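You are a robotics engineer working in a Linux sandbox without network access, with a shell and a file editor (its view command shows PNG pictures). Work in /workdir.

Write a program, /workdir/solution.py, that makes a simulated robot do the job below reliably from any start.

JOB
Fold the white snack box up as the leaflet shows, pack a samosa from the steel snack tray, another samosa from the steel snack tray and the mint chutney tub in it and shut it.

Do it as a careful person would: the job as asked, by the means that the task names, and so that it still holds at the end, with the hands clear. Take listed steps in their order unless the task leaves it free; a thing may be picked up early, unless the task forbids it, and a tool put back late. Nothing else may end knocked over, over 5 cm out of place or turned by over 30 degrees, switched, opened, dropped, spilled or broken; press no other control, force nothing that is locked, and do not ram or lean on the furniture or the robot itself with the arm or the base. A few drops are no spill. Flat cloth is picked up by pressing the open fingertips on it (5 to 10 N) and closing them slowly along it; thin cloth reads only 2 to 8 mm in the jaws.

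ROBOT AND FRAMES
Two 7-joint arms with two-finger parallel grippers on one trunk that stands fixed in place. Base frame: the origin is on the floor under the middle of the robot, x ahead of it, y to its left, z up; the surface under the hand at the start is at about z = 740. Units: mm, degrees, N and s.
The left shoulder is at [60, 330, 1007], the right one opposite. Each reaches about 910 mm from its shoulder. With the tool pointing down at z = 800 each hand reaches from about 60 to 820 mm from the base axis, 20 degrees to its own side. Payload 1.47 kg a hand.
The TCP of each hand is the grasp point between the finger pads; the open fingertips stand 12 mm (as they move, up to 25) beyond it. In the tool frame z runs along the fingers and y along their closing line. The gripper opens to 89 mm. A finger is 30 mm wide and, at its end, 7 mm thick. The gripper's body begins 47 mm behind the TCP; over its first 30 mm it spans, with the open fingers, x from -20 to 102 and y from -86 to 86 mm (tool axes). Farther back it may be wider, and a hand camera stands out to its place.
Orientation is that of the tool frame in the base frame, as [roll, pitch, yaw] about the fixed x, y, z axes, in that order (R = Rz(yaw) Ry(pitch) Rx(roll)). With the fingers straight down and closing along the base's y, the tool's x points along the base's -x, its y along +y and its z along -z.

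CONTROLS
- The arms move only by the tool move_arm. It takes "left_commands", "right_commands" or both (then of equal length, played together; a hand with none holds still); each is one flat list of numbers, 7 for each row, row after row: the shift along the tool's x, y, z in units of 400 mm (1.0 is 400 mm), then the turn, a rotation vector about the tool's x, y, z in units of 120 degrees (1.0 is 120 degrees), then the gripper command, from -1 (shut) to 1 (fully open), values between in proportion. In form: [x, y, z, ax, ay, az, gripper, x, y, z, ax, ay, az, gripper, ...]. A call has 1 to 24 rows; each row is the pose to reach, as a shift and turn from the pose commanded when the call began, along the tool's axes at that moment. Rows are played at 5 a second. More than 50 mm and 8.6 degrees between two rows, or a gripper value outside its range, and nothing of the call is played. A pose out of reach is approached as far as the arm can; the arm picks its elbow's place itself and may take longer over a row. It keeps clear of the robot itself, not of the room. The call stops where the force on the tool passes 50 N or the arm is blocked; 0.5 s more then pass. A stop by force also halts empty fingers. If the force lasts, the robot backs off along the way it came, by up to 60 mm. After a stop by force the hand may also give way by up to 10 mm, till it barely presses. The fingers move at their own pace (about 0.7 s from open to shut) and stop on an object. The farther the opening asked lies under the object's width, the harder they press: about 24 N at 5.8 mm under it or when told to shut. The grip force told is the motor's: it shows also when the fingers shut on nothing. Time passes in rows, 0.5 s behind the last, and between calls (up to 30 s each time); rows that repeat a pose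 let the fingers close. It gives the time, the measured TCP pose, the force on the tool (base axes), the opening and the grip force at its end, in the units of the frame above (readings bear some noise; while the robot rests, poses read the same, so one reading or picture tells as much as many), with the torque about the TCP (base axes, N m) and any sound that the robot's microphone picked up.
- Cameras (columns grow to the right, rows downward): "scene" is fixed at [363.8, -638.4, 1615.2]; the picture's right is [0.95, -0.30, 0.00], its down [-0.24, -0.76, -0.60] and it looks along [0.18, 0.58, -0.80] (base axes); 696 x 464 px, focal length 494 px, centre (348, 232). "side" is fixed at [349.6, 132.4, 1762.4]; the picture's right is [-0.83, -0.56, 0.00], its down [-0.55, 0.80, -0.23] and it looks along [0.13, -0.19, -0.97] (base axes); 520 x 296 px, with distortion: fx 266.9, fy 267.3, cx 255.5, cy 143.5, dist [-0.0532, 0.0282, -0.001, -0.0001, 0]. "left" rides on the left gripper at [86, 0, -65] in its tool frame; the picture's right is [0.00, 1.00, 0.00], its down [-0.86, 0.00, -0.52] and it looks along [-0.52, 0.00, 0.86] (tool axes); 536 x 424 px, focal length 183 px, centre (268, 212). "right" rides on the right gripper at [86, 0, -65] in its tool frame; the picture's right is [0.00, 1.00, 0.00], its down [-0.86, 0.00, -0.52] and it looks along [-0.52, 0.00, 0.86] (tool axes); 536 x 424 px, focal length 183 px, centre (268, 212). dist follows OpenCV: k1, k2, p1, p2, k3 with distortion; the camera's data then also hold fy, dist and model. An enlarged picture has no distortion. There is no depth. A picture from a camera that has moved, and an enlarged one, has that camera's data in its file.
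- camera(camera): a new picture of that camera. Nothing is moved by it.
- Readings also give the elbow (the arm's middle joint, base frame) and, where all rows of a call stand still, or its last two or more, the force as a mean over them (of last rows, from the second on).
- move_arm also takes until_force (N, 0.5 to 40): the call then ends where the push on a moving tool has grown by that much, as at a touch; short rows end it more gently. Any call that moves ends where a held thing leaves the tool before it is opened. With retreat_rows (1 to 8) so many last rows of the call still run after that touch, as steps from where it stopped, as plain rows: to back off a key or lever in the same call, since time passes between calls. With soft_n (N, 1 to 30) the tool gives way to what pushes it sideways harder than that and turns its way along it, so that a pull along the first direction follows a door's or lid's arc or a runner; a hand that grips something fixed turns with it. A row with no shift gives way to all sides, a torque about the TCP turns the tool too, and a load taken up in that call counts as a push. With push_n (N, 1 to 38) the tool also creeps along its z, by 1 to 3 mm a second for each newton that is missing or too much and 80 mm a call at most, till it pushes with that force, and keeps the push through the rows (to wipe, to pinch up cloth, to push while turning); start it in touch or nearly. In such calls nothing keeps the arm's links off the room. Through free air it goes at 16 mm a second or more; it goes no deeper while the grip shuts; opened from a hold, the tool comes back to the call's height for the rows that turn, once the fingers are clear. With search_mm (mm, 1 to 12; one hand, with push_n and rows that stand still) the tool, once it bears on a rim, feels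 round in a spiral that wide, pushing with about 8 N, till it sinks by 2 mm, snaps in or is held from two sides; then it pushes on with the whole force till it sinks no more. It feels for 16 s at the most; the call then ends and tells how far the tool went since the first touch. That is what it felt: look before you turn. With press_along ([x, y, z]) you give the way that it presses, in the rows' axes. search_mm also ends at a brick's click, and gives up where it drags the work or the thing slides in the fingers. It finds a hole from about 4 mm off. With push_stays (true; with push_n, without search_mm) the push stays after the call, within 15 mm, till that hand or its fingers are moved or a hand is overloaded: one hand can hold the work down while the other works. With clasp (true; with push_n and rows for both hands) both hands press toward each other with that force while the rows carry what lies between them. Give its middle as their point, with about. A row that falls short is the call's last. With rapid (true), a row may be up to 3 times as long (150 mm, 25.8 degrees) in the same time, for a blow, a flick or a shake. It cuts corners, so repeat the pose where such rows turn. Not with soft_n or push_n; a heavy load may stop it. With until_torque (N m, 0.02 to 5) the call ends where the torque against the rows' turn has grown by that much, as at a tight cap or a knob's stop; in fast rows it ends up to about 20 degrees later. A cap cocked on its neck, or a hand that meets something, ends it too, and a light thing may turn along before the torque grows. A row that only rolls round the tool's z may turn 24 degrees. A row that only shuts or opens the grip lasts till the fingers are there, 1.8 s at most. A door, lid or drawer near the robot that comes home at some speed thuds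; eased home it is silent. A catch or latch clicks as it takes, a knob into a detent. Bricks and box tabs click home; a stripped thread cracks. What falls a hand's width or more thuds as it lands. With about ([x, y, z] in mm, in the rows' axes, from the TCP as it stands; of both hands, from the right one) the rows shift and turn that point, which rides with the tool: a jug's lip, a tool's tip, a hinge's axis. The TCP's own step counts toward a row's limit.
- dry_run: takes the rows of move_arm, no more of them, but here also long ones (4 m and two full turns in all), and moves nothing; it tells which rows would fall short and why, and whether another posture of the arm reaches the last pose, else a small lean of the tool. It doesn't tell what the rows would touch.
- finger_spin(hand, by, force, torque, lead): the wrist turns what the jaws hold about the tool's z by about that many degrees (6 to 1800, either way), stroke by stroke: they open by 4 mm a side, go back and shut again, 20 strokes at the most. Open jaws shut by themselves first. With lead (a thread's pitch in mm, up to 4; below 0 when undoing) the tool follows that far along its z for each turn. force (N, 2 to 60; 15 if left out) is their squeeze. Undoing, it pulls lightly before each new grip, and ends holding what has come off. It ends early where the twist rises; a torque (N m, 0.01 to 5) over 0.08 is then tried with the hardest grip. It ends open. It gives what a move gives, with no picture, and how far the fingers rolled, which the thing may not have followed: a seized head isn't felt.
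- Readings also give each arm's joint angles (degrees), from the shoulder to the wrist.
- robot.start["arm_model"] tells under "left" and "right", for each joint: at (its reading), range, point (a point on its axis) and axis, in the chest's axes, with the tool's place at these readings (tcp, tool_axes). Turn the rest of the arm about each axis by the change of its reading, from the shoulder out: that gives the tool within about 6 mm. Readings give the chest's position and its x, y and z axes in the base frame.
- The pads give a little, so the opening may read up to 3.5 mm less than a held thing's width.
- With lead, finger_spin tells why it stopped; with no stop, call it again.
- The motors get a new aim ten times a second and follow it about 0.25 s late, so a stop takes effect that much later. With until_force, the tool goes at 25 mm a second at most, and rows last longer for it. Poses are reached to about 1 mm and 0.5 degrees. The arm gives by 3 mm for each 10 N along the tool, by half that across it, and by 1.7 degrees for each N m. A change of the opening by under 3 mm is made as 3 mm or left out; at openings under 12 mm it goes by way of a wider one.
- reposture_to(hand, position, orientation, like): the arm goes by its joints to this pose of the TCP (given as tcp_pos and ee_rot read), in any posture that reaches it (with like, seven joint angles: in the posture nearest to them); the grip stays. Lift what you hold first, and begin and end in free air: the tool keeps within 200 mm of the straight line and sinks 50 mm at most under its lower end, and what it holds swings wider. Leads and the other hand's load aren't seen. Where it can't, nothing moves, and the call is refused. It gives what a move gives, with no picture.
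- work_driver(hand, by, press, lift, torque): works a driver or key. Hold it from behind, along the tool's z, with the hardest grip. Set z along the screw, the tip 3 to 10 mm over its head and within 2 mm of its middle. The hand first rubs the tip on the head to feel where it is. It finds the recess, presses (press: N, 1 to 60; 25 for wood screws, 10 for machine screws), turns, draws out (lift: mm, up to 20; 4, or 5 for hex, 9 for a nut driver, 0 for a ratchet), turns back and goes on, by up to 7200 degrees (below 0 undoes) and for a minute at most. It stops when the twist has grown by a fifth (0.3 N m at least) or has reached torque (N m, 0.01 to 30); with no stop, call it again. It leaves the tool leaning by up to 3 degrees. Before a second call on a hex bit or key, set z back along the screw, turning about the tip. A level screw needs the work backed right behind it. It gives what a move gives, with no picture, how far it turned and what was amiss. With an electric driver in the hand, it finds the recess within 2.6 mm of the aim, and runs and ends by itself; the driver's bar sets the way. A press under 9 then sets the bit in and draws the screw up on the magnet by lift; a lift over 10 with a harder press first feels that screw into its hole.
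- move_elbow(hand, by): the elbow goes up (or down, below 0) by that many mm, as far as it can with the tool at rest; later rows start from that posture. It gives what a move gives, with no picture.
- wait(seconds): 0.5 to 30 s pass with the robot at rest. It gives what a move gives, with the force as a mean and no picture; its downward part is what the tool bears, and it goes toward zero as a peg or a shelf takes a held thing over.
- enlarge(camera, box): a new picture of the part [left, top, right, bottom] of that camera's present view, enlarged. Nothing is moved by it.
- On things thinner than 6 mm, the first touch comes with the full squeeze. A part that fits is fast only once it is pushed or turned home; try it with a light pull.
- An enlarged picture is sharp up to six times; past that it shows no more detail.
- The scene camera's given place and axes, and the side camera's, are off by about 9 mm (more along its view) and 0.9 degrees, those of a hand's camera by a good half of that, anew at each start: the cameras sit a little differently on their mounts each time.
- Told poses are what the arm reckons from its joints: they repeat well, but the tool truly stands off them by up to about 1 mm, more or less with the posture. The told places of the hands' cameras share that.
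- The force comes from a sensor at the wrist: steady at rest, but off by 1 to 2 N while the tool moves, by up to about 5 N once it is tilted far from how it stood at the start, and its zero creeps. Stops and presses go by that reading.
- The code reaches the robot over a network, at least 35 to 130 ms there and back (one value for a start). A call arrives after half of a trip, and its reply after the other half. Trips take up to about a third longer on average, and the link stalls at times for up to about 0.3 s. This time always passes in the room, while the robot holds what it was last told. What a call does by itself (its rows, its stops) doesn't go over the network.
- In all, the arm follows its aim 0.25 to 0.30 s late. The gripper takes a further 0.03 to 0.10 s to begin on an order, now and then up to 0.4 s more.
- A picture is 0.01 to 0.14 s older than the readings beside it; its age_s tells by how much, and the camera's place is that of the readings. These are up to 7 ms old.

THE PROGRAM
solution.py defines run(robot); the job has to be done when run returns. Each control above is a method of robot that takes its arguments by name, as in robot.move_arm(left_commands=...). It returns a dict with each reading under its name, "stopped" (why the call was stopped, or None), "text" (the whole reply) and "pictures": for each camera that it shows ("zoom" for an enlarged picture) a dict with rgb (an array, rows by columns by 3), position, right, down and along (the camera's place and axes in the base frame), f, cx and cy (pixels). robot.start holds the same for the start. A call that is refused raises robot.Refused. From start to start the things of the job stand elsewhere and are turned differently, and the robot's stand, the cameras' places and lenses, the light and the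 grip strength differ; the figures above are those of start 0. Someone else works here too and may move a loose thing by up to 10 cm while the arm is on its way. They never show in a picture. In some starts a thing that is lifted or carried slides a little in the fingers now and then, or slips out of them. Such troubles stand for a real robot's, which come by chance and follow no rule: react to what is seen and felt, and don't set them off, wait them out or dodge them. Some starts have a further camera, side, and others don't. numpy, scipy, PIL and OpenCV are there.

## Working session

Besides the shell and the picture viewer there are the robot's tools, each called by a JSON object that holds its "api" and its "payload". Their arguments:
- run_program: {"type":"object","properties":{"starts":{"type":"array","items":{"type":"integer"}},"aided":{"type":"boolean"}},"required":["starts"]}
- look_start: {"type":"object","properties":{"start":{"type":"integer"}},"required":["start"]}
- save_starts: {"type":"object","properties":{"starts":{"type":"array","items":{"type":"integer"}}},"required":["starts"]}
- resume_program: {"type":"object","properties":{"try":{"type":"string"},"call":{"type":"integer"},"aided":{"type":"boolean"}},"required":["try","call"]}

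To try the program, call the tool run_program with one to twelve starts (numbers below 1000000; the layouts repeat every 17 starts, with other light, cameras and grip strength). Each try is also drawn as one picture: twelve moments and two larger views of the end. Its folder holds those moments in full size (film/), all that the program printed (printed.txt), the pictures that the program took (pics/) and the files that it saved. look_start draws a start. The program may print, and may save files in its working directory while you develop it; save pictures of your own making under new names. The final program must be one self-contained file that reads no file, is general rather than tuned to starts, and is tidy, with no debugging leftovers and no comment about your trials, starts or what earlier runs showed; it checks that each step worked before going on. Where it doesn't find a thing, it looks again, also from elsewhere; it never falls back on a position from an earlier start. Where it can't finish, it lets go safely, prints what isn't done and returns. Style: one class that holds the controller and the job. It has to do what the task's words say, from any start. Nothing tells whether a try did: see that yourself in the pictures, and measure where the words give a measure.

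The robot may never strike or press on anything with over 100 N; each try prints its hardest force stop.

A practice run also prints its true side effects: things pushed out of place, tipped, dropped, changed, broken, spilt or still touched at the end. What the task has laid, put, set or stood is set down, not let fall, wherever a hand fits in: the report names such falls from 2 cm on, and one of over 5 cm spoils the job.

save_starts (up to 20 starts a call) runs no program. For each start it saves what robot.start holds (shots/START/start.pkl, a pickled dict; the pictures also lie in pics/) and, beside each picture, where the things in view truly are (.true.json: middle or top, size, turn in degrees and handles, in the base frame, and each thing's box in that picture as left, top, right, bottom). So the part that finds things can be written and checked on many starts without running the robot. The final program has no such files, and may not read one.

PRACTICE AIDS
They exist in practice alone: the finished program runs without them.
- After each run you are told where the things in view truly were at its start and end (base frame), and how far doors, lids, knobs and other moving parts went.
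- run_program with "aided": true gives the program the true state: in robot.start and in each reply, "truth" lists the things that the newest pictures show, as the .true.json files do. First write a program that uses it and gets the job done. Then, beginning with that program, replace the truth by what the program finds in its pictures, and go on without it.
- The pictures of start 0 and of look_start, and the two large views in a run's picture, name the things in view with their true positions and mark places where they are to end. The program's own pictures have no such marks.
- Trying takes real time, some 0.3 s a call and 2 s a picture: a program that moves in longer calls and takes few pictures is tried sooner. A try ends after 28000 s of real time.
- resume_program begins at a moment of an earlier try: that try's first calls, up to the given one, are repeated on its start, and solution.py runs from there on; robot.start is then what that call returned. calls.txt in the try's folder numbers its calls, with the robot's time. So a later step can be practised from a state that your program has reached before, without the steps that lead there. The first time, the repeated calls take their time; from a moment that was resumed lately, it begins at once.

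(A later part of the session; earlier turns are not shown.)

```bash
cd /workdir && ls && ls src dev && wc -l src/* && cat dev/mk2.sh && cat src/p1.py src/p2.py
```

```text
dev
pics
runs
shots
solution.py
src
start0
t_geo.py
t_list.py
tile.py
v
dev:
arm.json
e1.py
e10.py
e11.py
e12.py
e13.py
e14.py
e15.py
e16.py
e17.py
e18.py
e19.py
e2.py
e20.py
e21.py
e22.py
e23.py
e24.py
e25.py
e3.py
e4.py
e5.py
e6.py
e7.py
e8.py
e9.py
g1.py
g2.py
lib0.py
lib1.py
mk.sh
mk2.sh
off.py
ortho.py
outl.py
s1.py
s2.py
s3.py
s4.py
t1.py
t2.py
t3.py
t4.py
topv.py

src:
end.py
p1.py
p2.py
p3.py
p4.py
p5.py
p6.py
p7.py
    4 src/end.py
  224 src/p1.py
  176 src/p2.py
  159 src/p3.py
  177 src/p4.py
  117 src/p5.py
  245 src/p6.py
  175 src/p7.py
 1277 total
cd /workdir; cat src/p[1-9].py "$@" > solution.py; python3 -c "import ast;ast.parse(open('solution.py').read())"
"""Fold a snack box from its flat blank, pack two samosas and a chutney tub in it, and shut it.

Lengths are in mm, angles in degrees and forces in N. The box frame has its origin on the counter
under the middle of the floor, x toward the robot, y toward the lid and z up. Headings in that
frame count from x toward y.
"""
from types import SimpleNamespace

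import cv2
import numpy as np
from scipy import ndimage
from scipy.optimize import least_squares
from scipy.spatial.transform import Rotation

HANDS = ('left', 'right')
COUNTER = 740.0
UP = np.array([0.0, 0.0, 1.0])


def vec(*values):
    return np.array(values, float)


def unit(v):
    return v / np.linalg.norm(v, axis=-1, keepdims=True)


def cos(angle):
    return np.cos(np.radians(angle))


def sin(angle):
    return np.sin(np.radians(angle))


def wrap(angle):
    return (angle + 180) % 360 - 180


def way(angle):
    """The level unit vector with this heading."""
    return vec(cos(angle), sin(angle), 0)


def heading(v):
    return np.degrees(np.arctan2(v[1], v[0]))


def turn(axis, angle):
    return Rotation.from_rotvec(unit(np.asarray(axis, float)) * np.radians(angle)).as_matrix()


def tip_length(opening):
    """How far the fingertips stand beyond the TCP; they swing forward as they close."""
    return np.sqrt(55 ** 2 - (opening / 2 - 9) ** 2) - 30


def blank_panels():
    """The flat blank: name -> (parent, point on the crease, heading away from it, outline)."""
    def whole(*half):
        return list(half) + [(-x, y) for x, y in reversed(half)]

    panels = {
        'floor': (None, (0, 0), 0, whole((96, -79.6), (96, 79.6))),
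        'front wall': ('floor', (0, -79.6), -90, whole((96, -79.6), (96, -135.8))),
        'wall top': ('front wall', (0, -135.8), -90, whole((94, -135.8), (94, -140.5))),
        'inner wall': ('wall top', (0, -140.5), -90, whole(
            (94, -140.5), (91, -193.8), (69, -193.8), (67, -196), (37, -196), (35, -193.8))),
        'back wall': ('floor', (0, 79.6), 90, whole((96, 79.6), (96, 135.6))),
        'lid': ('back wall', (0, 135.6), 90, whole((92.5, 135.6), (92.5, 287))),
        'flap': ('lid', (0, 287), 90, whole((89, 287), (76.8, 336.8))),
    }
    ear = [(98, 77.2), (150.7, 77.2), (150.7, 116.3), (140.5, 136.3), (98, 136.3)]
    wing = [(92.5, 140), (100, 142), (112, 148.5), (123, 161), (135, 179), (141.8, 196), (141.8, 264.2), (92.5, 283.7)]
    for name, sx in (('near', 1), ('far', -1)):
        side = [(96, -77.2), (152, -77.2), (152, 77.2), (96, 77.2)]
        panels[f'{name} side'] = ('floor', (96 * sx, 0), 90 - 90 * sx, [(x * sx, y) for x, y in side])
        panels[f'{name} wing'] = ('lid', (92.5 * sx, 0), 90 - 90 * sx, [(x * sx, y) for x, y in wing])
        for end, sy in (('back', 1), ('front', -1)):
            panels[f'{name} {end} ear'] = (f'{name} side', (0, 77.2 * sy), 90 * sy, [(x * sx, y * sy) for x, y in ear])
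    return panels


PANELS = blank_panels()
NAMES = list(PANELS)

# What the pictures are fitted to: the box's x, y and yaw, each crease's angle, each camera's mounting error.
POSE = slice(0, 3)
CREASE = {name: 3 + i for i, name in enumerate(NAMES)}
MOUNT = {hand: slice(3 + len(NAMES) + 6 * i, 9 + len(NAMES) + 6 * i) for i, hand in enumerate(HANDS)}
STATE_SIZE = 15 + len(NAMES)


def panel_chart():
    """A map of the flat blank, two cells a mm, that holds each panel's number (-1 off the card)."""
    chart = np.full((1200, 1200), -1, np.int16)
    for i, name in enumerate(NAMES):
        cells = (np.array(PANELS[name][3]) + (300, 230)) * 2
        cv2.fillPoly(chart, [np.round(cells * 8).astype(np.int32)], i, shift=3)
    return chart


CHART = panel_chart()


def panel_at(points):
    cells = np.clip(np.round((points[..., :2] + (300, 230)) * 2), 0, 1199).astype(int)
    return CHART[cells[..., 1], cells[..., 0]]


def edge_samples():
    """Points along every panel's outline, with the outward normal and whether the card is cut there."""
    rows = []
    for i, name in enumerate(NAMES):
        outline = np.array(PANELS[name][3], float)
        sense = np.sign(cv2.contourArea(outline.astype(np.float32), oriented=True))
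        for a, b in zip(outline, np.roll(outline, -1, axis=0)):
            count = int(np.linalg.norm(b - a) / 6)
            dx, dy = unit(b - a) * sense
            rows += [(i, *(a + (b - a) * (k + 0.5) / count), 1, dy, -dx, 0) for k in range(count)]
    rows = np.array(rows)
    point, normal = rows[:, 1:4], rows[:, 4:7]
    return SimpleNamespace(panel=rows[:, 0].astype(int), point=point, normal=normal, cut=panel_at(point + 0.9 * normal) < 0)


EDGES = edge_samples()


def folded(state):
    """Each panel's rotation and shift from the flat blank to the box frame."""
    rotations, shifts = [np.eye(3)], [np.zeros(3)]
    for name in NAMES[1:]:
        parent, point, away, _ = PANELS[name]
        i, pivot = NAMES.index(parent), vec(*point, 1)
        fold = turn(way(away - 90), state[CREASE[name]])
        rotations.append(rotations[i] @ fold)
        shifts.append(shifts[i] + rotations[i] @ (pivot - fold @ pivot))
    return np.array(rotations), np.array(shifts)


def pixels(image, uv):
    """The image's values at these (column, row) places, interpolated."""
    flat = uv.reshape(-1, 2).astype(np.float32)
    padded = np.resize(flat, (len(flat) // 512 + 1, 512, 2))
    values = cv2.remap(image, padded, None, cv2.INTER_LINEAR, borderMode=cv2.BORDER_REPLICATE)
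    return values.reshape(-1, *image.shape[2:])[:len(flat)].reshape(uv.shape[:-1] + image.shape[2:])


def signed_distance(mask):
    return ndimage.distance_transform_edt(mask) - ndimage.distance_transform_edt(~mask)


MAP_CELL = 4
MAP = np.dstack(np.meshgrid(np.arange(100, 1000, MAP_CELL), np.arange(-800, 700, MAP_CELL), COUNTER, indexing='ij'))


def stage_needs():
    """What each stage of the job asks of the place where the box lies, in the box frame.

    hold: which hand pins the card, at what y, with what force and lean.
    front, lid, packing: where that hand's wrist goes, as (x, y, the camera's heading).
    clear: circles (x, y, radius) that the fingers need free. firm: the same, where they bear on the counter.
    raises: the panels that no longer lie on the counter after it.
    """
    on_floor, on_lid = (0, -55, -90), (0, 73, -90)
    ears = [(x, y) for x in (-125, 125) for y in (60, 160)]
    stages = {
        'sides': dict(
            hold=('front', -70, 24, 0), front=[on_floor], lid=[(167, 5, 180), (110, 5, 180), (-135, 35, 180)],
            clear=[(-174, 10, 24), (174, 10, 24)], firm=[(157, 5, 10)], raises=('side', ' ear')),
        'back ears': dict(
            hold=('front', -70, 24, 0), front=[on_floor], lid=[(x, y, 90) for x, y in ears],
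            clear=[(-125, 150, 28), (125, 150, 28)]),
        'front ears': dict(
            hold=('lid', 70, 24, 0), front=[(x, -y, -90) for x, y in ears], lid=[(0, 55, 90)],
            clear=[(-125, -150, 28), (125, -150, 28)]),
        'front wall': dict(
            hold=('lid', 70, 24, 0), front=[(0, -210, -90), (0, -50, -90), (0, -30, 180), (170, -77, 180)], lid=[(0, 55, 90)],
            clear=[(0, -218, 26)], firm=[(0, -199, 12)], raises=('front wall', 'wall top', 'inner wall')),
        'flap': dict(
            hold=('front', 152, 30, 20), front=[on_lid], lid=[(0, 352, 90), (0, 255, 90)],
            clear=[(0, 360, 26)], firm=[(0, 342, 12)], raises=('flap',)),
        'far wing': dict(
            hold=('front', 152, 30, 20), front=[on_lid], lid=[(-130, 250, 180)], clear=[(-164, 250, 24)], raises=('far wing',)),
        'near wing': dict(
            hold=('front', 152, 30, 20), front=[on_lid], lid=[(157, 250, 180), (100, 250, 180)],
            clear=[(164, 250, 24)], firm=[(147, 250, 10)], raises=('near wing',)),
        'back wall': dict(
            hold=('front', -60, 15, 0), front=[on_floor], lid=[(-92, 380, 90), (0, 440, 90), (-92, 30, 90)],
            clear=[(-92, 345, 35), (0, 330, 30), (0, 425, 35)]),
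        'packing': dict(packing=[(-46, 14, 180), (46, 14, 180)]),
        'lid': dict(front=[(0, -170, -90), (0, -100, -90)], lid=[(0, 440, 90), (0, 10, 90)], clear=[(0, 330, 30), (0, 425, 35)]),
    }
    needs, lying = {}, list(NAMES)
    for stage, given in stages.items():
        corners = np.concatenate([PANELS[name][3] for name in lying])
        along = EDGES.point[EDGES.cut & np.isin(EDGES.panel, [NAMES.index(name) for name in lying])][::5, :2]
        card = np.unique(np.round(np.concatenate([corners, along]) / 6) * 6, axis=0)
        needs[stage] = SimpleNamespace(
            hold=given.get('hold'), card=np.column_stack([card, np.full(len(card), 4)]),
            **{key: np.array(given.get(key, []), float).reshape(-1, 3) for key in ('front', 'lid', 'packing', 'clear', 'firm')})
        lying = [name for name in lying if not name.endswith(given.get('raises', ()))]
    return needs


NEEDS = stage_needs()

# Panels that are pried off the counter and bent past their angle, since card springs back: the place on the crease,
# how far along it the blade moves on, the panel's length, how far it is first bent, and the angles it may rest at.
FOLDS = {
    'near side': ((96, 5), 45, 56, 161, (87.5, 91.5)),
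    'far side': ((-96, 5), 45, 56, 162, (87.5, 91.5)),
    'flap': ((0, 287), 0, 49.8, 146, (80, 89)),
    'far wing': ((-92.5, 250), 0, 49.3, 164, (92, 99)),
    'near wing': ((92.5, 250), 0, 49.3, 164, (92, 99)),
}
SPRING_BACK = 0.55
SLOTS = (('samosa', (46, 14)), ('samosa', (-46, 14)), ('chutney tub', (0, -24)))


class Trouble(Exception):
    """A step could not be done."""


class Packer:
    """The controller of both arms and the job."""

    def __init__(self, robot):
        self.robot = robot
        self.reading = robot.start
        chest = np.array(robot.start['chest position'], float)
        self.shoulder = {hand: chest + robot.start['arm_model'][hand]['point'][0] for hand in HANDS}
        self.aim = {hand: (*self.measured(hand), 89) for hand in HANDS}
        self.rest_force = {hand: np.zeros(3) for hand in HANDS}
        self.clicks = 0
        self.state = np.zeros(STATE_SIZE)
        self.handedness = 1
        self.hands = {}
        self.tint = {}
        self.to_edge = self.to_things = self.supply = None
        self.holding = self.carrying = None

    # ------------------------------------------------------------------ readings and moves

    def note(self, reply):
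        if 'left_tcp_pos' in reply:
            self.reading = reply
        self.clicks += sum(line.count('click') for line in reply['text'].splitlines() if line.startswith('heard'))
        return reply

    def measured(self, hand):
        return (np.array(self.reading[f'{hand}_tcp_pos'], float),
                Rotation.from_euler('xyz', self.reading[f'{hand}_ee_rot'], degrees=True).as_matrix())

    def sync(self, hand):
        self.aim[hand] = (*self.measured(hand), self.aim[hand][2])

    def tare(self, hand):
        self.rest_force[hand] = np.array(self.reading[f'{hand}_force'], float)

    def felt(self, hand):
        """The force on the tool since it was last tared, in base axes."""
        return self.reading[f'{hand}_force'] - self.rest_force[hand]

    def wait(self, seconds):
        self.note(self.robot.wait(seconds=seconds))

    def rows(self, paths, step):
        """Cut paths of (position, rotation, opening) into rows; a None keeps what was there before."""
        rows, last = {hand: [] for hand in paths}, {hand: self.aim[hand] for hand in paths}
        for i in range(max(map(len, paths.values()))):
            legs = {}
            for hand, path in paths.items():
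                goal = [old if new is None else new for old, new in zip(last[hand], path[min(i, len(path) - 1)])]
                legs[hand] = (last[hand], goal, Rotation.from_matrix(last[hand][1].T @ goal[1]).as_rotvec(degrees=True))
                last[hand] = goal
            need = max(max(np.linalg.norm(b[0] - a[0]) / step, np.linalg.norm(spin) / 8.4) for a, b, spin in legs.values())
            count = max(1, int(np.ceil(need - 1e-6)))
            for hand, (a, b, spin) in legs.items():
                for f in np.arange(1, count + 1) / count:
                    rotation = a[1] @ Rotation.from_rotvec(spin * f, degrees=True).as_matrix()
                    rows[hand].append((a[0] + (b[0] - a[0]) * f, rotation, a[2] + (b[2] - a[2]) * f))
        return rows

    def encode(self, hand, rows):
        origin, axes, _ = self.aim[hand]
        numbers = []
        for position, rotation, opening in rows:
            spin = Rotation.from_matrix(axes.T @ rotation).as_rotvec(degrees=True)
            numbers += [*((position - origin) @ axes / 400), *(spin / 120), np.clip(opening / 44.5 - 1, -1, 1)]
        return [float(n) for n in numbers]

    def play(self, paths, step=45, **options):
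        """Move the hands along their paths, by at most step mm a row. Gives why they stopped early, or None."""
        rows = self.rows(paths, step)
        total = len(next(iter(rows.values())))
        for part in np.array_split(np.arange(total), int(np.ceil(total / 24))):
            commands = {f'{hand}_commands': self.encode(hand, [rows[hand][i] for i in part]) for hand in rows}
            reply = self.note(self.robot.move_arm(**commands, **options))
            stopped = reply['stopped']
            for hand in rows:
                self.aim[hand] = rows[hand][part[-1]]
                miss = np.linalg.norm(self.measured(hand)[0] - self.aim[hand][0])
                short = 'short' in reply['text'] and miss > 6 and not stopped
                if stopped or short or 'push_n' in options:
                    self.sync(hand)
                if short and 'push_n' not in options:
                    raise Trouble(f'the {hand} arm fell short of its pose')
            if stopped and 'left the tool' not in stopped and 'until_force' not in options:
                raise Trouble(stopped)
            if stopped:
                return stopped
        return None

    def move(self, hand, path, step=45, **options):
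        return self.play({hand: path}, step, **options)

    def press(self, hand, force, direction=-UP, rows=6, opening=None, **options):
        """Bear on something with this force."""
        along = [float(v) for v in direction @ self.aim[hand][1]]
        return self.move(hand, [(None, None, opening)] * rows, push_n=force, press_along=along, **options)

    def rise(self, hand, height, opening=None):
        """Go straight up. A press leaves the robot's own aim deeper than the tool, so take it afresh in free air."""
        for _ in range(3):
            x, y, z = self.aim[hand][0]
            self.move(hand, [(vec(x, y, max(z, COUNTER + height)), None, opening)])
            miss = np.linalg.norm(self.measured(hand)[0] - self.aim[hand][0])
            self.sync(hand)
            if miss < 3:
                return

    def twist(self, hand, position, rotation):
        """How far the wrist is turned from having its camera away from the shoulder, and the tool's tilt."""
        tilt = Rotation.align_vectors([rotation[:, 2]], [-UP])[0]
        return wrap(heading(tilt.inv().apply(rotation[:, 0])) - heading(position - self.shoulder[hand])), tilt.as_rotvec()

    def route(self, hand, goal, height):
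        """A path up, across and gently down, on which the wrist turns the way that keeps it off its stop."""
        start = self.aim[hand]
        a, b = (vec(*pose[0][:2], max(pose[0][2], COUNTER + height)) for pose in (start, goal))
        (twist_a, tilt_a), (twist_b, tilt_b) = self.twist(hand, *start[:2]), self.twist(hand, *goal[:2])
        path = [(a, None, None)]
        for f in (1 / 3, 2 / 3, 1):
            position = a + (b - a) * f
            level = self.tool_axes(heading(position - self.shoulder[hand]) + twist_a + (twist_b - twist_a) * f)
            tilt = Rotation.from_rotvec(tilt_a + (tilt_b - tilt_a) * f).as_matrix()
            path.append((position, tilt @ level, start[2] + (goal[2] - start[2]) * f))
        return path + [(goal[0] + UP * gap, goal[1], goal[2]) for gap in (30, 15, 6, 0) if gap == 0 or goal[0][2] + gap < b[2]]

    def travel(self, hand, goal, height=125):
        return self.move(hand, self.route(hand, goal, height))

    def reposture(self, hand, position, rotation):
        """Go to a pose in free air by the joints, ending with the elbow up over the line to the tool."""
        sign = -1 if hand == 'left' else 1
        out = position - self.shoulder[hand]
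        shoulder, elbow = (np.interp(np.hypot(*out[:2]), (300, 660), ends) for ends in ((-10, 50), (165, 75)))
        like = [sign * heading(out), shoulder, 0, elbow, 0, 180 - shoulder - elbow, -sign * self.twist(hand, position, rotation)[0]]
        self.note(self.robot.reposture_to(
            hand=hand, position=[float(v) for v in position], like=[float(v) for v in like],
            orientation=[float(v) for v in Rotation.from_matrix(rotation).as_euler('xyz', degrees=True)]))
        self.sync(hand)

    @staticmethod
    def tool_axes(camera_heading, nod=0):
        """Fingers down, the camera toward this heading (base frame); a nod leans the hand toward its camera."""
        x, z = way(camera_heading) * cos(nod) - UP * sin(nod), -UP * cos(nod) - way(camera_heading) * sin(nod)
        return np.column_stack([x, np.cross(z, x), z])

    # ------------------------------------------------------------------ poses about the box

    def place(self, x, y, z):
        origin, axes = self.frame()
        return origin + axes @ vec(x, y, z)

    def in_box(self, points):
        origin, axes = self.frame()
        return (points - origin) @ axes

    def direction(self, angle):
        return self.frame()[1] @ way(angle)

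    def between(self, at, camera, opening, nod=0):
        """The pose with the point midway between the fingertips at this place of the box frame."""
        axes = self.tool_axes(heading(self.direction(camera)), nod)
        return self.place(*at) - axes[:, 2] * tip_length(opening), axes, opening

    def pad(self, at, toward, camera, opening, lean=0):
        """The pose with the tip of one pad, the one toward this heading, at this place; a lean dips that pad."""
        side = self.direction(toward)
        axes = turn(np.cross(UP, side), lean) @ self.tool_axes(heading(self.direction(camera)))
        side = side * cos(lean) - UP * sin(lean)
        return self.place(*at) - side * opening / 2 - axes[:, 2] * tip_length(opening), axes, opening

    def blade(self, at, push, camera, lean=0, opening=16):
        """The pose with the leading corners of the fingertips' narrow sides at this place; it leans the way it pushes."""
        sign = np.sign(cos(camera - push))
        position, axes, _ = self.between(at, camera, opening, lean * sign)
        return position - axes[:, 0] * 15 * sign, axes, opening
```

```bash
cd /workdir && cat src/p3.py src/p4.py
```

```text
    # ------------------------------------------------------------------ seeing the box

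    def prepare(self, hand, picture):
        """A hand camera's picture with the maps that the searches use."""
        rgb = picture['rgb'].astype(np.float32)
        log = np.log(cv2.GaussianBlur(rgb, (0, 0), 0.6) + 12)
        grey = rgb.mean(axis=2)
        black = (grey < 0.3 * np.percentile(grey, 80)).astype(np.uint8)
        hidden = cv2.dilate(cv2.morphologyEx(black, cv2.MORPH_OPEN, np.ones((6, 6))), np.ones((7, 7)))
        view = SimpleNamespace(
            hand=hand, rgb=rgb, log=log, warmth=log[..., 0] - log[..., 2], f=picture['f'],
            centre=vec(picture['cx'], picture['cy']) - 0.5, position=np.array(picture['position'], float),
            axes=np.array([picture['right'], picture['down'], picture['along']], float).T)
        palm = self.measured(hand)[0] + self.measured(hand)[1] @ vec(40, 0, -58)
        hidden[max(int(self.project(view, palm)[1]), 0):] = 1
        hidden[:3], hidden[-3:], hidden[:, :3], hidden[:, -3:] = 1, 1, 1, 1
        view.clear = (1 - hidden).astype(np.float32)
        return view

    def photograph(self, hand):
        reply = self.note(self.robot.camera(camera=hand))
        return self.prepare(hand, reply['pictures'][hand])

    def eye(self, view, state=None):
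        """The camera's place and axes, corrected for its mounting error."""
        error = (self.state if state is None else state)[MOUNT[view.hand]]
        return view.position + view.axes @ error[:3], view.axes @ Rotation.from_rotvec(error[3:], degrees=True).as_matrix()

    def project(self, view, points, state=None):
        position, axes = self.eye(view, state)
        p = (points - position) @ axes
        return np.where(p[..., 2:] > 20, p[..., :2] / np.maximum(p[..., 2:], 20) * view.f + view.centre, -50)

    def frame(self, state=None):
        """The box frame's origin and axes. It is left-handed where the lid lies to the left."""
        x, y, yaw = (self.state if state is None else state)[POSE]
        return vec(x, y, COUNTER), np.column_stack([way(yaw) * self.handedness, way(yaw + 90), UP])

    def placed(self, state):
        """Each panel's rotation and shift from the flat blank to the base frame."""
        origin, axes = self.frame(state)
        rotations, shifts = folded(state)
        return axes @ rotations, origin + shifts @ axes.T

    def edges_in(self, view, state):
        """The edge samples that this view should show: as a dark cut face, or as an outline."""
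        rotations, shifts = self.placed(state)
        own = rotations[EDGES.panel]
        points = np.einsum('nij,nj->ni', own, EDGES.point) + shifts[EDGES.panel]
        normals, faces = np.einsum('nij,nj->ni', own, EDGES.normal), own[:, :, 2]
        eye = self.eye(view, state)[0]
        ranges = np.linalg.norm(points - eye, axis=1)
        rays = (points - eye) / ranges[:, None]
        across = unit(np.cross(np.cross(normals, faces), rays))
        across *= np.sign(np.sum(across * normals, axis=1))[:, None]
        width = -2 * np.sum(normals * rays, axis=1) * view.f / ranges
        dark = EDGES.cut & (width > 1.1)
        toward = np.where(dark, 0, -np.sign(np.sum(faces * rays, axis=1)))[:, None]
        points = points + faces * toward

        def first_card(targets):
            lines = np.einsum('pji,nj->pni', rotations, unit(targets - eye))
            starts = np.einsum('pji,pj->pi', rotations, eye - shifts)[:, None]
            reach = (1 - starts[..., 2]) / (lines[..., 2] + 1e-9)
            hit = (panel_at(starts + reach[..., None] * lines) == np.arange(len(NAMES))[:, None]) & (reach > 0)
            return np.where(hit, reach, np.inf).min(axis=0)

        aside = across * (1.5 + 2 * ranges / view.f)[:, None]
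        beyond, within = first_card(points + aside), first_card(points - aside)
        uv = self.project(view, points, state)
        shown = np.where(dark, np.minimum(beyond, first_card(points)) > ranges - 4, np.isinf(beyond) & (abs(within - ranges) < 15))
        shown &= pixels(view.clear, uv) > 0.99
        normal = unit(self.project(view, points + across, state)[shown] - uv[shown])
        return SimpleNamespace(
            panel=EDGES.panel[shown], flat=(EDGES.point + UP * toward)[shown], point=points[shown], across=across[shown],
            uv=uv[shown], normal=normal, dark=dark[shown], width=width[shown], outline=(np.isinf(beyond) & np.isfinite(within))[shown])

    @staticmethod
    def response(view, edges, offsets):
        """How much the picture looks like each edge, at these offsets (pixels) along its normal."""
        along = edges.normal[:, None, ::-1] * (1, -1)

        def profile(shift):
            uv = edges.uv[:, None] + edges.normal[:, None] * (offsets + shift[:, None])[..., None]
            return np.mean([pixels(view.log, uv + along * k) for k in (-1.5, 0, 1.5)], axis=0)

        span = np.where(edges.dark, edges.width / 2 + 1.2, 0.9)
        before, middle, after = profile(-span), profile(0 * span), profile(span)
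        valley = np.minimum(before, after)[..., 2] - middle[..., 2] + 0.2 * (before + after - 2 * middle)[..., 2]
        step = after - before
        step = np.hypot(step.mean(axis=2), step[..., 0] - step[..., 2])
        return np.where(edges.dark[:, None], valley / 0.2, step / 0.08)

    def search(self, view, span, spin, step):
        """Put the box where its outline best parts white card from the warmer counter; gives that share."""
        edges = self.edges_in(view, self.state)
        keep = np.flatnonzero(edges.outline)
        if len(keep) < 12:
            return 0
        keep = keep[::len(keep) // 150 + 1]
        origin = self.frame()[0]
        probes = np.array([edges.point[keep] + edges.across[keep] * step * k for k in (0.8, -0.8)]) - origin
        warmth = cv2.GaussianBlur(view.warmth, (0, 0), 0.5 + step / 6)
        grid = np.arange(-span, span + 1e-6, step)
        shifts = np.array([(x, y, 0) for x in grid for y in grid])
        best = (-1, None)
        for angle in np.arange(-spin, spin + 1e-6, step * 0.4):
            uv = self.project(view, origin + (probes @ turn(UP, angle).T)[:, None] + shifts[None, :, None])
            outside, inside = pixels(warmth, uv)
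            scores = np.mean(np.tanh((outside - inside) / 0.06) * pixels(view.clear, uv).min(axis=0), axis=1)
            best = max(best, (scores.max(), (*shifts[scores.argmax(), :2], angle)))
        self.state[POSE] += best[1]
        return best[0]

    def search_crease(self, view, name, angles):
        """Set a crease to the angle at which its panels' edges show best; gives their number that show."""
        moving = [i for i, other in enumerate(NAMES) if other == name or PANELS[other][0] == name]
        state, scores = self.state.copy(), []
        for angle in angles:
            state[CREASE[name]] = angle
            edges = self.edges_in(view, state)
            strength = np.tanh(self.response(view, edges, vec(-1, 0, 1)).max(axis=1).clip(0) ** 2)
            scores.append(np.sum((strength - 0.3)[np.isin(edges.panel, moving)]))
        self.state[CREASE[name]] = angles[int(np.argmax(scores))]
        return max(scores)

    def fit(self, views, slack, radii=(5, 2.5, 1.5)):
        """Fit the state to the edges in the views; slack says how far each entry is thought to be off.

        Gives the share of the expected edge samples that were found, and how unsure each entry remains.
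        """
        free, prior = np.flatnonzero(slack), self.state.copy()
        for radius in radii:
            offsets, matches, expected = np.arange(-radius, radius + 0.1, 0.25), [], 0
            for view in views:
                edges = self.edges_in(view, self.state)
                response = self.response(view, edges, offsets)
                peak = np.argmax(response * np.exp(-0.3 * (offsets / radius) ** 2), axis=1)
                found = (response[np.arange(len(peak)), peak] > 0.6) & (peak > 0) & (peak < len(offsets) - 1)
                seen = edges.uv + edges.normal * offsets[peak, None]
                matches.append((view, edges.panel[found], edges.flat[found], edges.normal[found], seen[found]))
                expected += len(peak)

            def misses(values):
                state = prior.copy()
                state[free] = values
                rotations, shifts = self.placed(state)
                out = []
                for view, panel, flat, normal, seen in matches:
                    points = np.einsum('nij,nj->ni', rotations[panel], flat) + shifts[panel]
                    out.append(np.sum((self.project(view, points, state) - seen) * normal, axis=1) / (0.3 * radius + 0.3))
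                return np.concatenate(out + [(values - prior[free]) / slack[free]])

            result = least_squares(misses, self.state[free], loss='cauchy', x_scale=slack[free], max_nfev=12)
            self.state[free] = result.x
        doubt = np.zeros(STATE_SIZE)
        doubt[free] = np.sqrt(np.diag(np.linalg.inv(result.jac.T @ result.jac + np.diag(1e-2 / slack[free] ** 2))))
        return np.sum(abs(result.fun[:-len(free)]) < 1.3) / max(expected, 40), doubt

    def locate(self, view, creases=()):
        """Take the box's pose from a picture, and the angles of the creases that may have changed."""
        slack = np.zeros(STATE_SIZE)
        slack[POSE] = 6, 6, 2
        slack[[i for i in CREASE.values() if abs(self.state[i]) > 3]] = 1.5
        slack[[CREASE[name] for name in creases]] = 5
        before = self.state.copy()
        for span, spin, step in ((12, 4.8, 4), (120, 48, 8)):
            self.state = before.copy()
            self.search(view, span, spin, step)
            if span > 12:
                self.search(view, 12, 4.8, 4)
            self.fit([view], slack)
            for name in creases:
                self.search_crease(view, name, np.arange(-48 if 'ear' in name else 0, 121, 3))
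            if self.fit([view], slack)[0] > 0.55:
                return True
        self.state = before
        return False

    def angle(self, name):
        return self.state[CREASE[name]]

    def within_reach(self, hand, position):
        out = (position - self.shoulder[hand]) * (1, 1, 0)
        return position - out + unit(out) * np.clip(np.linalg.norm(out), 230, 690)

    def hover(self, hand, spot, camera=None, height=125):
        """Bring the open hand to this spot, its camera as near to that heading (box frame) as the wrist allows."""
        spot = self.within_reach(hand, spot)
        out = heading(spot - self.shoulder[hand])
        twist = 0 if camera is None else np.clip(wrap(heading(self.direction(camera)) - out), -150, 150)
        self.move(hand, self.route(hand, (spot, self.tool_axes(out + twist), 89), height) + [(None, None, None)])

    def inspect(self, hand, y, *creases):
        """Look at the box from above this place on its middle line, and from higher up if that fails."""
        for x, z in ((0, 150), (40, 230)):
            self.hover(hand, self.place(x, y, z + 40 * (self.angle('back wall') > 10)), -90 if hand == self.hands['front'] else 90)
            if self.locate(self.photograph(hand), creases):
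                break
        else:
            raise Trouble('the box was lost from sight')
        if self.holding and np.linalg.norm(self.in_box(self.measured(self.holding.hand)[0]) - self.holding.at) > 18:
            raise Trouble('the box has moved under the hand that holds it')

    # ------------------------------------------------------------------ seeing the counter and the snacks

    def overview(self, aside):
        """Pictures from high over the counter, each camera looking straight down."""
        for hand, y in zip(HANDS, (200, -250)):
            self.rise(hand, 200, 89)
            self.move(hand, [(vec(400, self.aim[hand][0][1], 1070), None, None)])
            self.reposture(hand, vec(400, y + aside, 1060), self.tool_axes(0, -31))
        return [self.photograph(hand) for hand in HANDS]

    def spot_blank(self, view):
        """Search a whole picture for the flat blank."""
        self.state[POSE] = *(view.position[:2] + (-25, 50)), 180
        found = self.search(view, 220, 180, 11) > 0.42
        self.search(view, 12, 4.8, 4)
        return found

    def survey(self):
        """Find the blank, learn from it how the hand cameras sit, map the counter and find the snacks."""
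        for aside in (0, 0, -120, 120):
            self.state[:] = 0
            views = self.overview(aside)
            if not any(self.spot_blank(view) for view in reversed(views)):
                continue
            self.handedness = 1 if cos(self.state[POSE][2]) < 0 else -1
            self.hands['front'], self.hands['lid'] = HANDS[::self.handedness]
            spots = {self.hands[role]: self.place(0, y, 190) for role, y in (('front', -120), ('lid', 180))}
            spots = {hand: self.within_reach(hand, spot) for hand, spot in spots.items()}
            for twists in ((0, 0), (45, 90, 90), (0, -90, -90)):
                self.play({hand: [(spot, self.tool_axes(heading(spot - self.shoulder[hand]) + twist), 89) for twist in twists]
                           for hand, spot in spots.items()})
                views += [self.photograph(hand) for hand in HANDS]
            slack = np.zeros(STATE_SIZE)
            slack[POSE] = 20, 20, 5
            slack[MOUNT['left']] = slack[MOUNT['right']] = 5, 5, 8, 0.6, 0.6, 0.6
            if self.fit(views, slack, (12, 8, 5, 2.5, 1.5))[0] < 0.65:
                continue
            self.map_counter(views)
            snacks = max((self.snacks_in(view) for view in views), key=len)
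            if snacks:
                self.supply = np.mean([snack.middle for snack in snacks], axis=0)
                self.hands['packing'] = min(HANDS, key=lambda hand: np.linalg.norm(self.supply - self.shoulder[hand]))
                return
        raise Trouble('the flat box and the snacks were not found')

    def from_above(self, view, points):
        """The picture's log colours at these points, and which of the points it shows from steeply above."""
        uv = self.project(view, points)
        steep = unit(self.eye(view)[0] - points)[..., 2] > 0.45
        return pixels(view.log, uv), (pixels(view.clear, uv) > 0.99) & steep

    def hues(self, view, colour):
        """Warmth and greenness of log colours, with the white card as zero."""
        colour = colour - self.tint[view.hand][0]
        return colour @ (1, 0, -1), colour @ (-0.5, 1, -0.5)

    def like_counter(self, view, colour):
        (warmth, green), (usual_warmth, usual_green) = (self.hues(view, c) for c in (colour, self.tint[view.hand][1]))
        return (warmth > 0.55 * usual_warmth) & (warmth < 2.6 * usual_warmth) & (abs(green - usual_green) < 0.07)

    def map_counter(self, views):
        """Map how far each spot of the counter is from its edge, and from the things that stand on it."""
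        card = panel_at(self.in_box(MAP)) >= 0
        inside = signed_distance(card) * MAP_CELL
        seen = [self.from_above(view, MAP) for view in views]
        for hand in HANDS:
            self.tint[hand] = [
                np.median(np.concatenate([colour[shown & zone] for view, (colour, shown) in zip(views, seen) if view.hand == hand]), axis=0)
                for zone in (inside > 12, (inside < -10) & (inside > -60))]
        votes = sum(shown & self.like_counter(view, colour) & (colour[..., 1] > self.tint[view.hand][1][1] - 0.9)
                    for view, (colour, shown) in zip(views, seen))
        looks = sum(shown for _, shown in seen)
        bare = ndimage.binary_opening(votes > 0.4 * looks, iterations=2)
        labels = ndimage.label(bare | (inside > -9))[0]
        bare &= labels == np.median(labels[card])

        def hulls(*masks):
            filled = np.zeros(card.shape, np.uint8)
            for mask in masks:
                cv2.fillConvexPoly(filled, cv2.convexHull(np.argwhere(mask)[:, ::-1].astype(np.int32)), 1)
            return filled > 0

        self.to_edge = signed_distance(hulls(bare)) * MAP_CELL
        labels, count = ndimage.label(ndimage.binary_opening((self.to_edge > 10) & (looks > 0) & ~bare & (inside < -4.5), iterations=2))
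        self.to_things = signed_distance(~hulls(*(labels == i + 1 for i in range(count)))) * MAP_CELL

    def snacks_in(self, view):
        """The samosas (golden triangles) and tubs (round green labels) in a picture, with their outlines on the counter."""
        eye = self.eye(view)[0]
        cell = (eye[2] - COUNTER) / 230
        steps = np.arange(-280, 281) * cell
        grid = np.dstack(np.meshgrid(eye[0] + steps, eye[1] + steps, COUNTER, indexing='ij'))

        def hues_at(height):
            uv = self.project(view, grid + UP * height)
            framed = np.all((uv > 0) & (uv < view.log.shape[1::-1]), axis=2)
            return [hue * framed for hue in self.hues(view, pixels(view.log, uv))]

        def blobs(mask, neck):
            labels, count = ndimage.label(ndimage.distance_transform_edt(mask) * cell > neck)
            away, nearest = ndimage.distance_transform_edt(labels == 0, return_indices=True)
            labels = labels[tuple(nearest)] * (mask & (away * cell < 2 * neck))
            return [grid[labels == i + 1] for i in range(count)]

        def disc(width):
            return cv2.getStructuringElement(cv2.MORPH_ELLIPSE, (2 * int(width / cell / 2) + 1,) * 2)

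        snacks, round_about = [], np.array([way(angle) for angle in range(0, 360, 6)])
        for points in blobs((hues_at(7)[0] > 0.6) & (hues_at(21)[0] > 0.6), 10):
            middle = points.mean(axis=0)
            reaches = ((points - middle) @ round_about.T).max(axis=0)
            apex = np.degrees(np.angle(reaches @ np.exp(3j * np.radians(range(0, 360, 6))))) / 3
            if 1200 < len(points) * cell ** 2 < 3200 and reaches.max() < 48:
                snacks.append(SimpleNamespace(kind='samosa', middle=middle, points=points, closings=apex + vec(0, 120, 240)))
        green = (hues_at(27)[1] > 0.25).astype(np.uint8)
        for points in blobs(ndimage.binary_fill_holes(cv2.morphologyEx(green, cv2.MORPH_CLOSE, disc(5))), 11):
            centre, radius = cv2.minEnclosingCircle(points[:, :2].astype(np.float32))
            if 16 < radius < 23 and len(points) * cell ** 2 > 0.75 * np.pi * radius ** 2:
                middle = vec(*centre, COUNTER)
                snacks.append(SimpleNamespace(kind='chutney tub', middle=middle, points=middle + 25.5 * round_about,
                                              closings=np.arange(0, 360, 15)))
        snacks = [snack for snack in snacks if self.mapped(self.to_edge, snack.middle) > 0]
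        colour, shown = self.from_above(view, grid + UP * 12)
        to_rim = abs(signed_distance(ndimage.binary_opening(self.like_counter(view, colour) & shown, iterations=3)) * cell + 5) - 5
        for snack in snacks:
            snack.to_rim = lambda points: pixels(to_rim.astype(np.float32), (points[:, 1::-1] - grid[0, 0, 1::-1]) / cell)
        return snacks

    @staticmethod
    def mapped(field, points):
        return pixels(field.astype(np.float32), (points[..., 1::-1] - MAP[0, 0, 1::-1]) / MAP_CELL)
```

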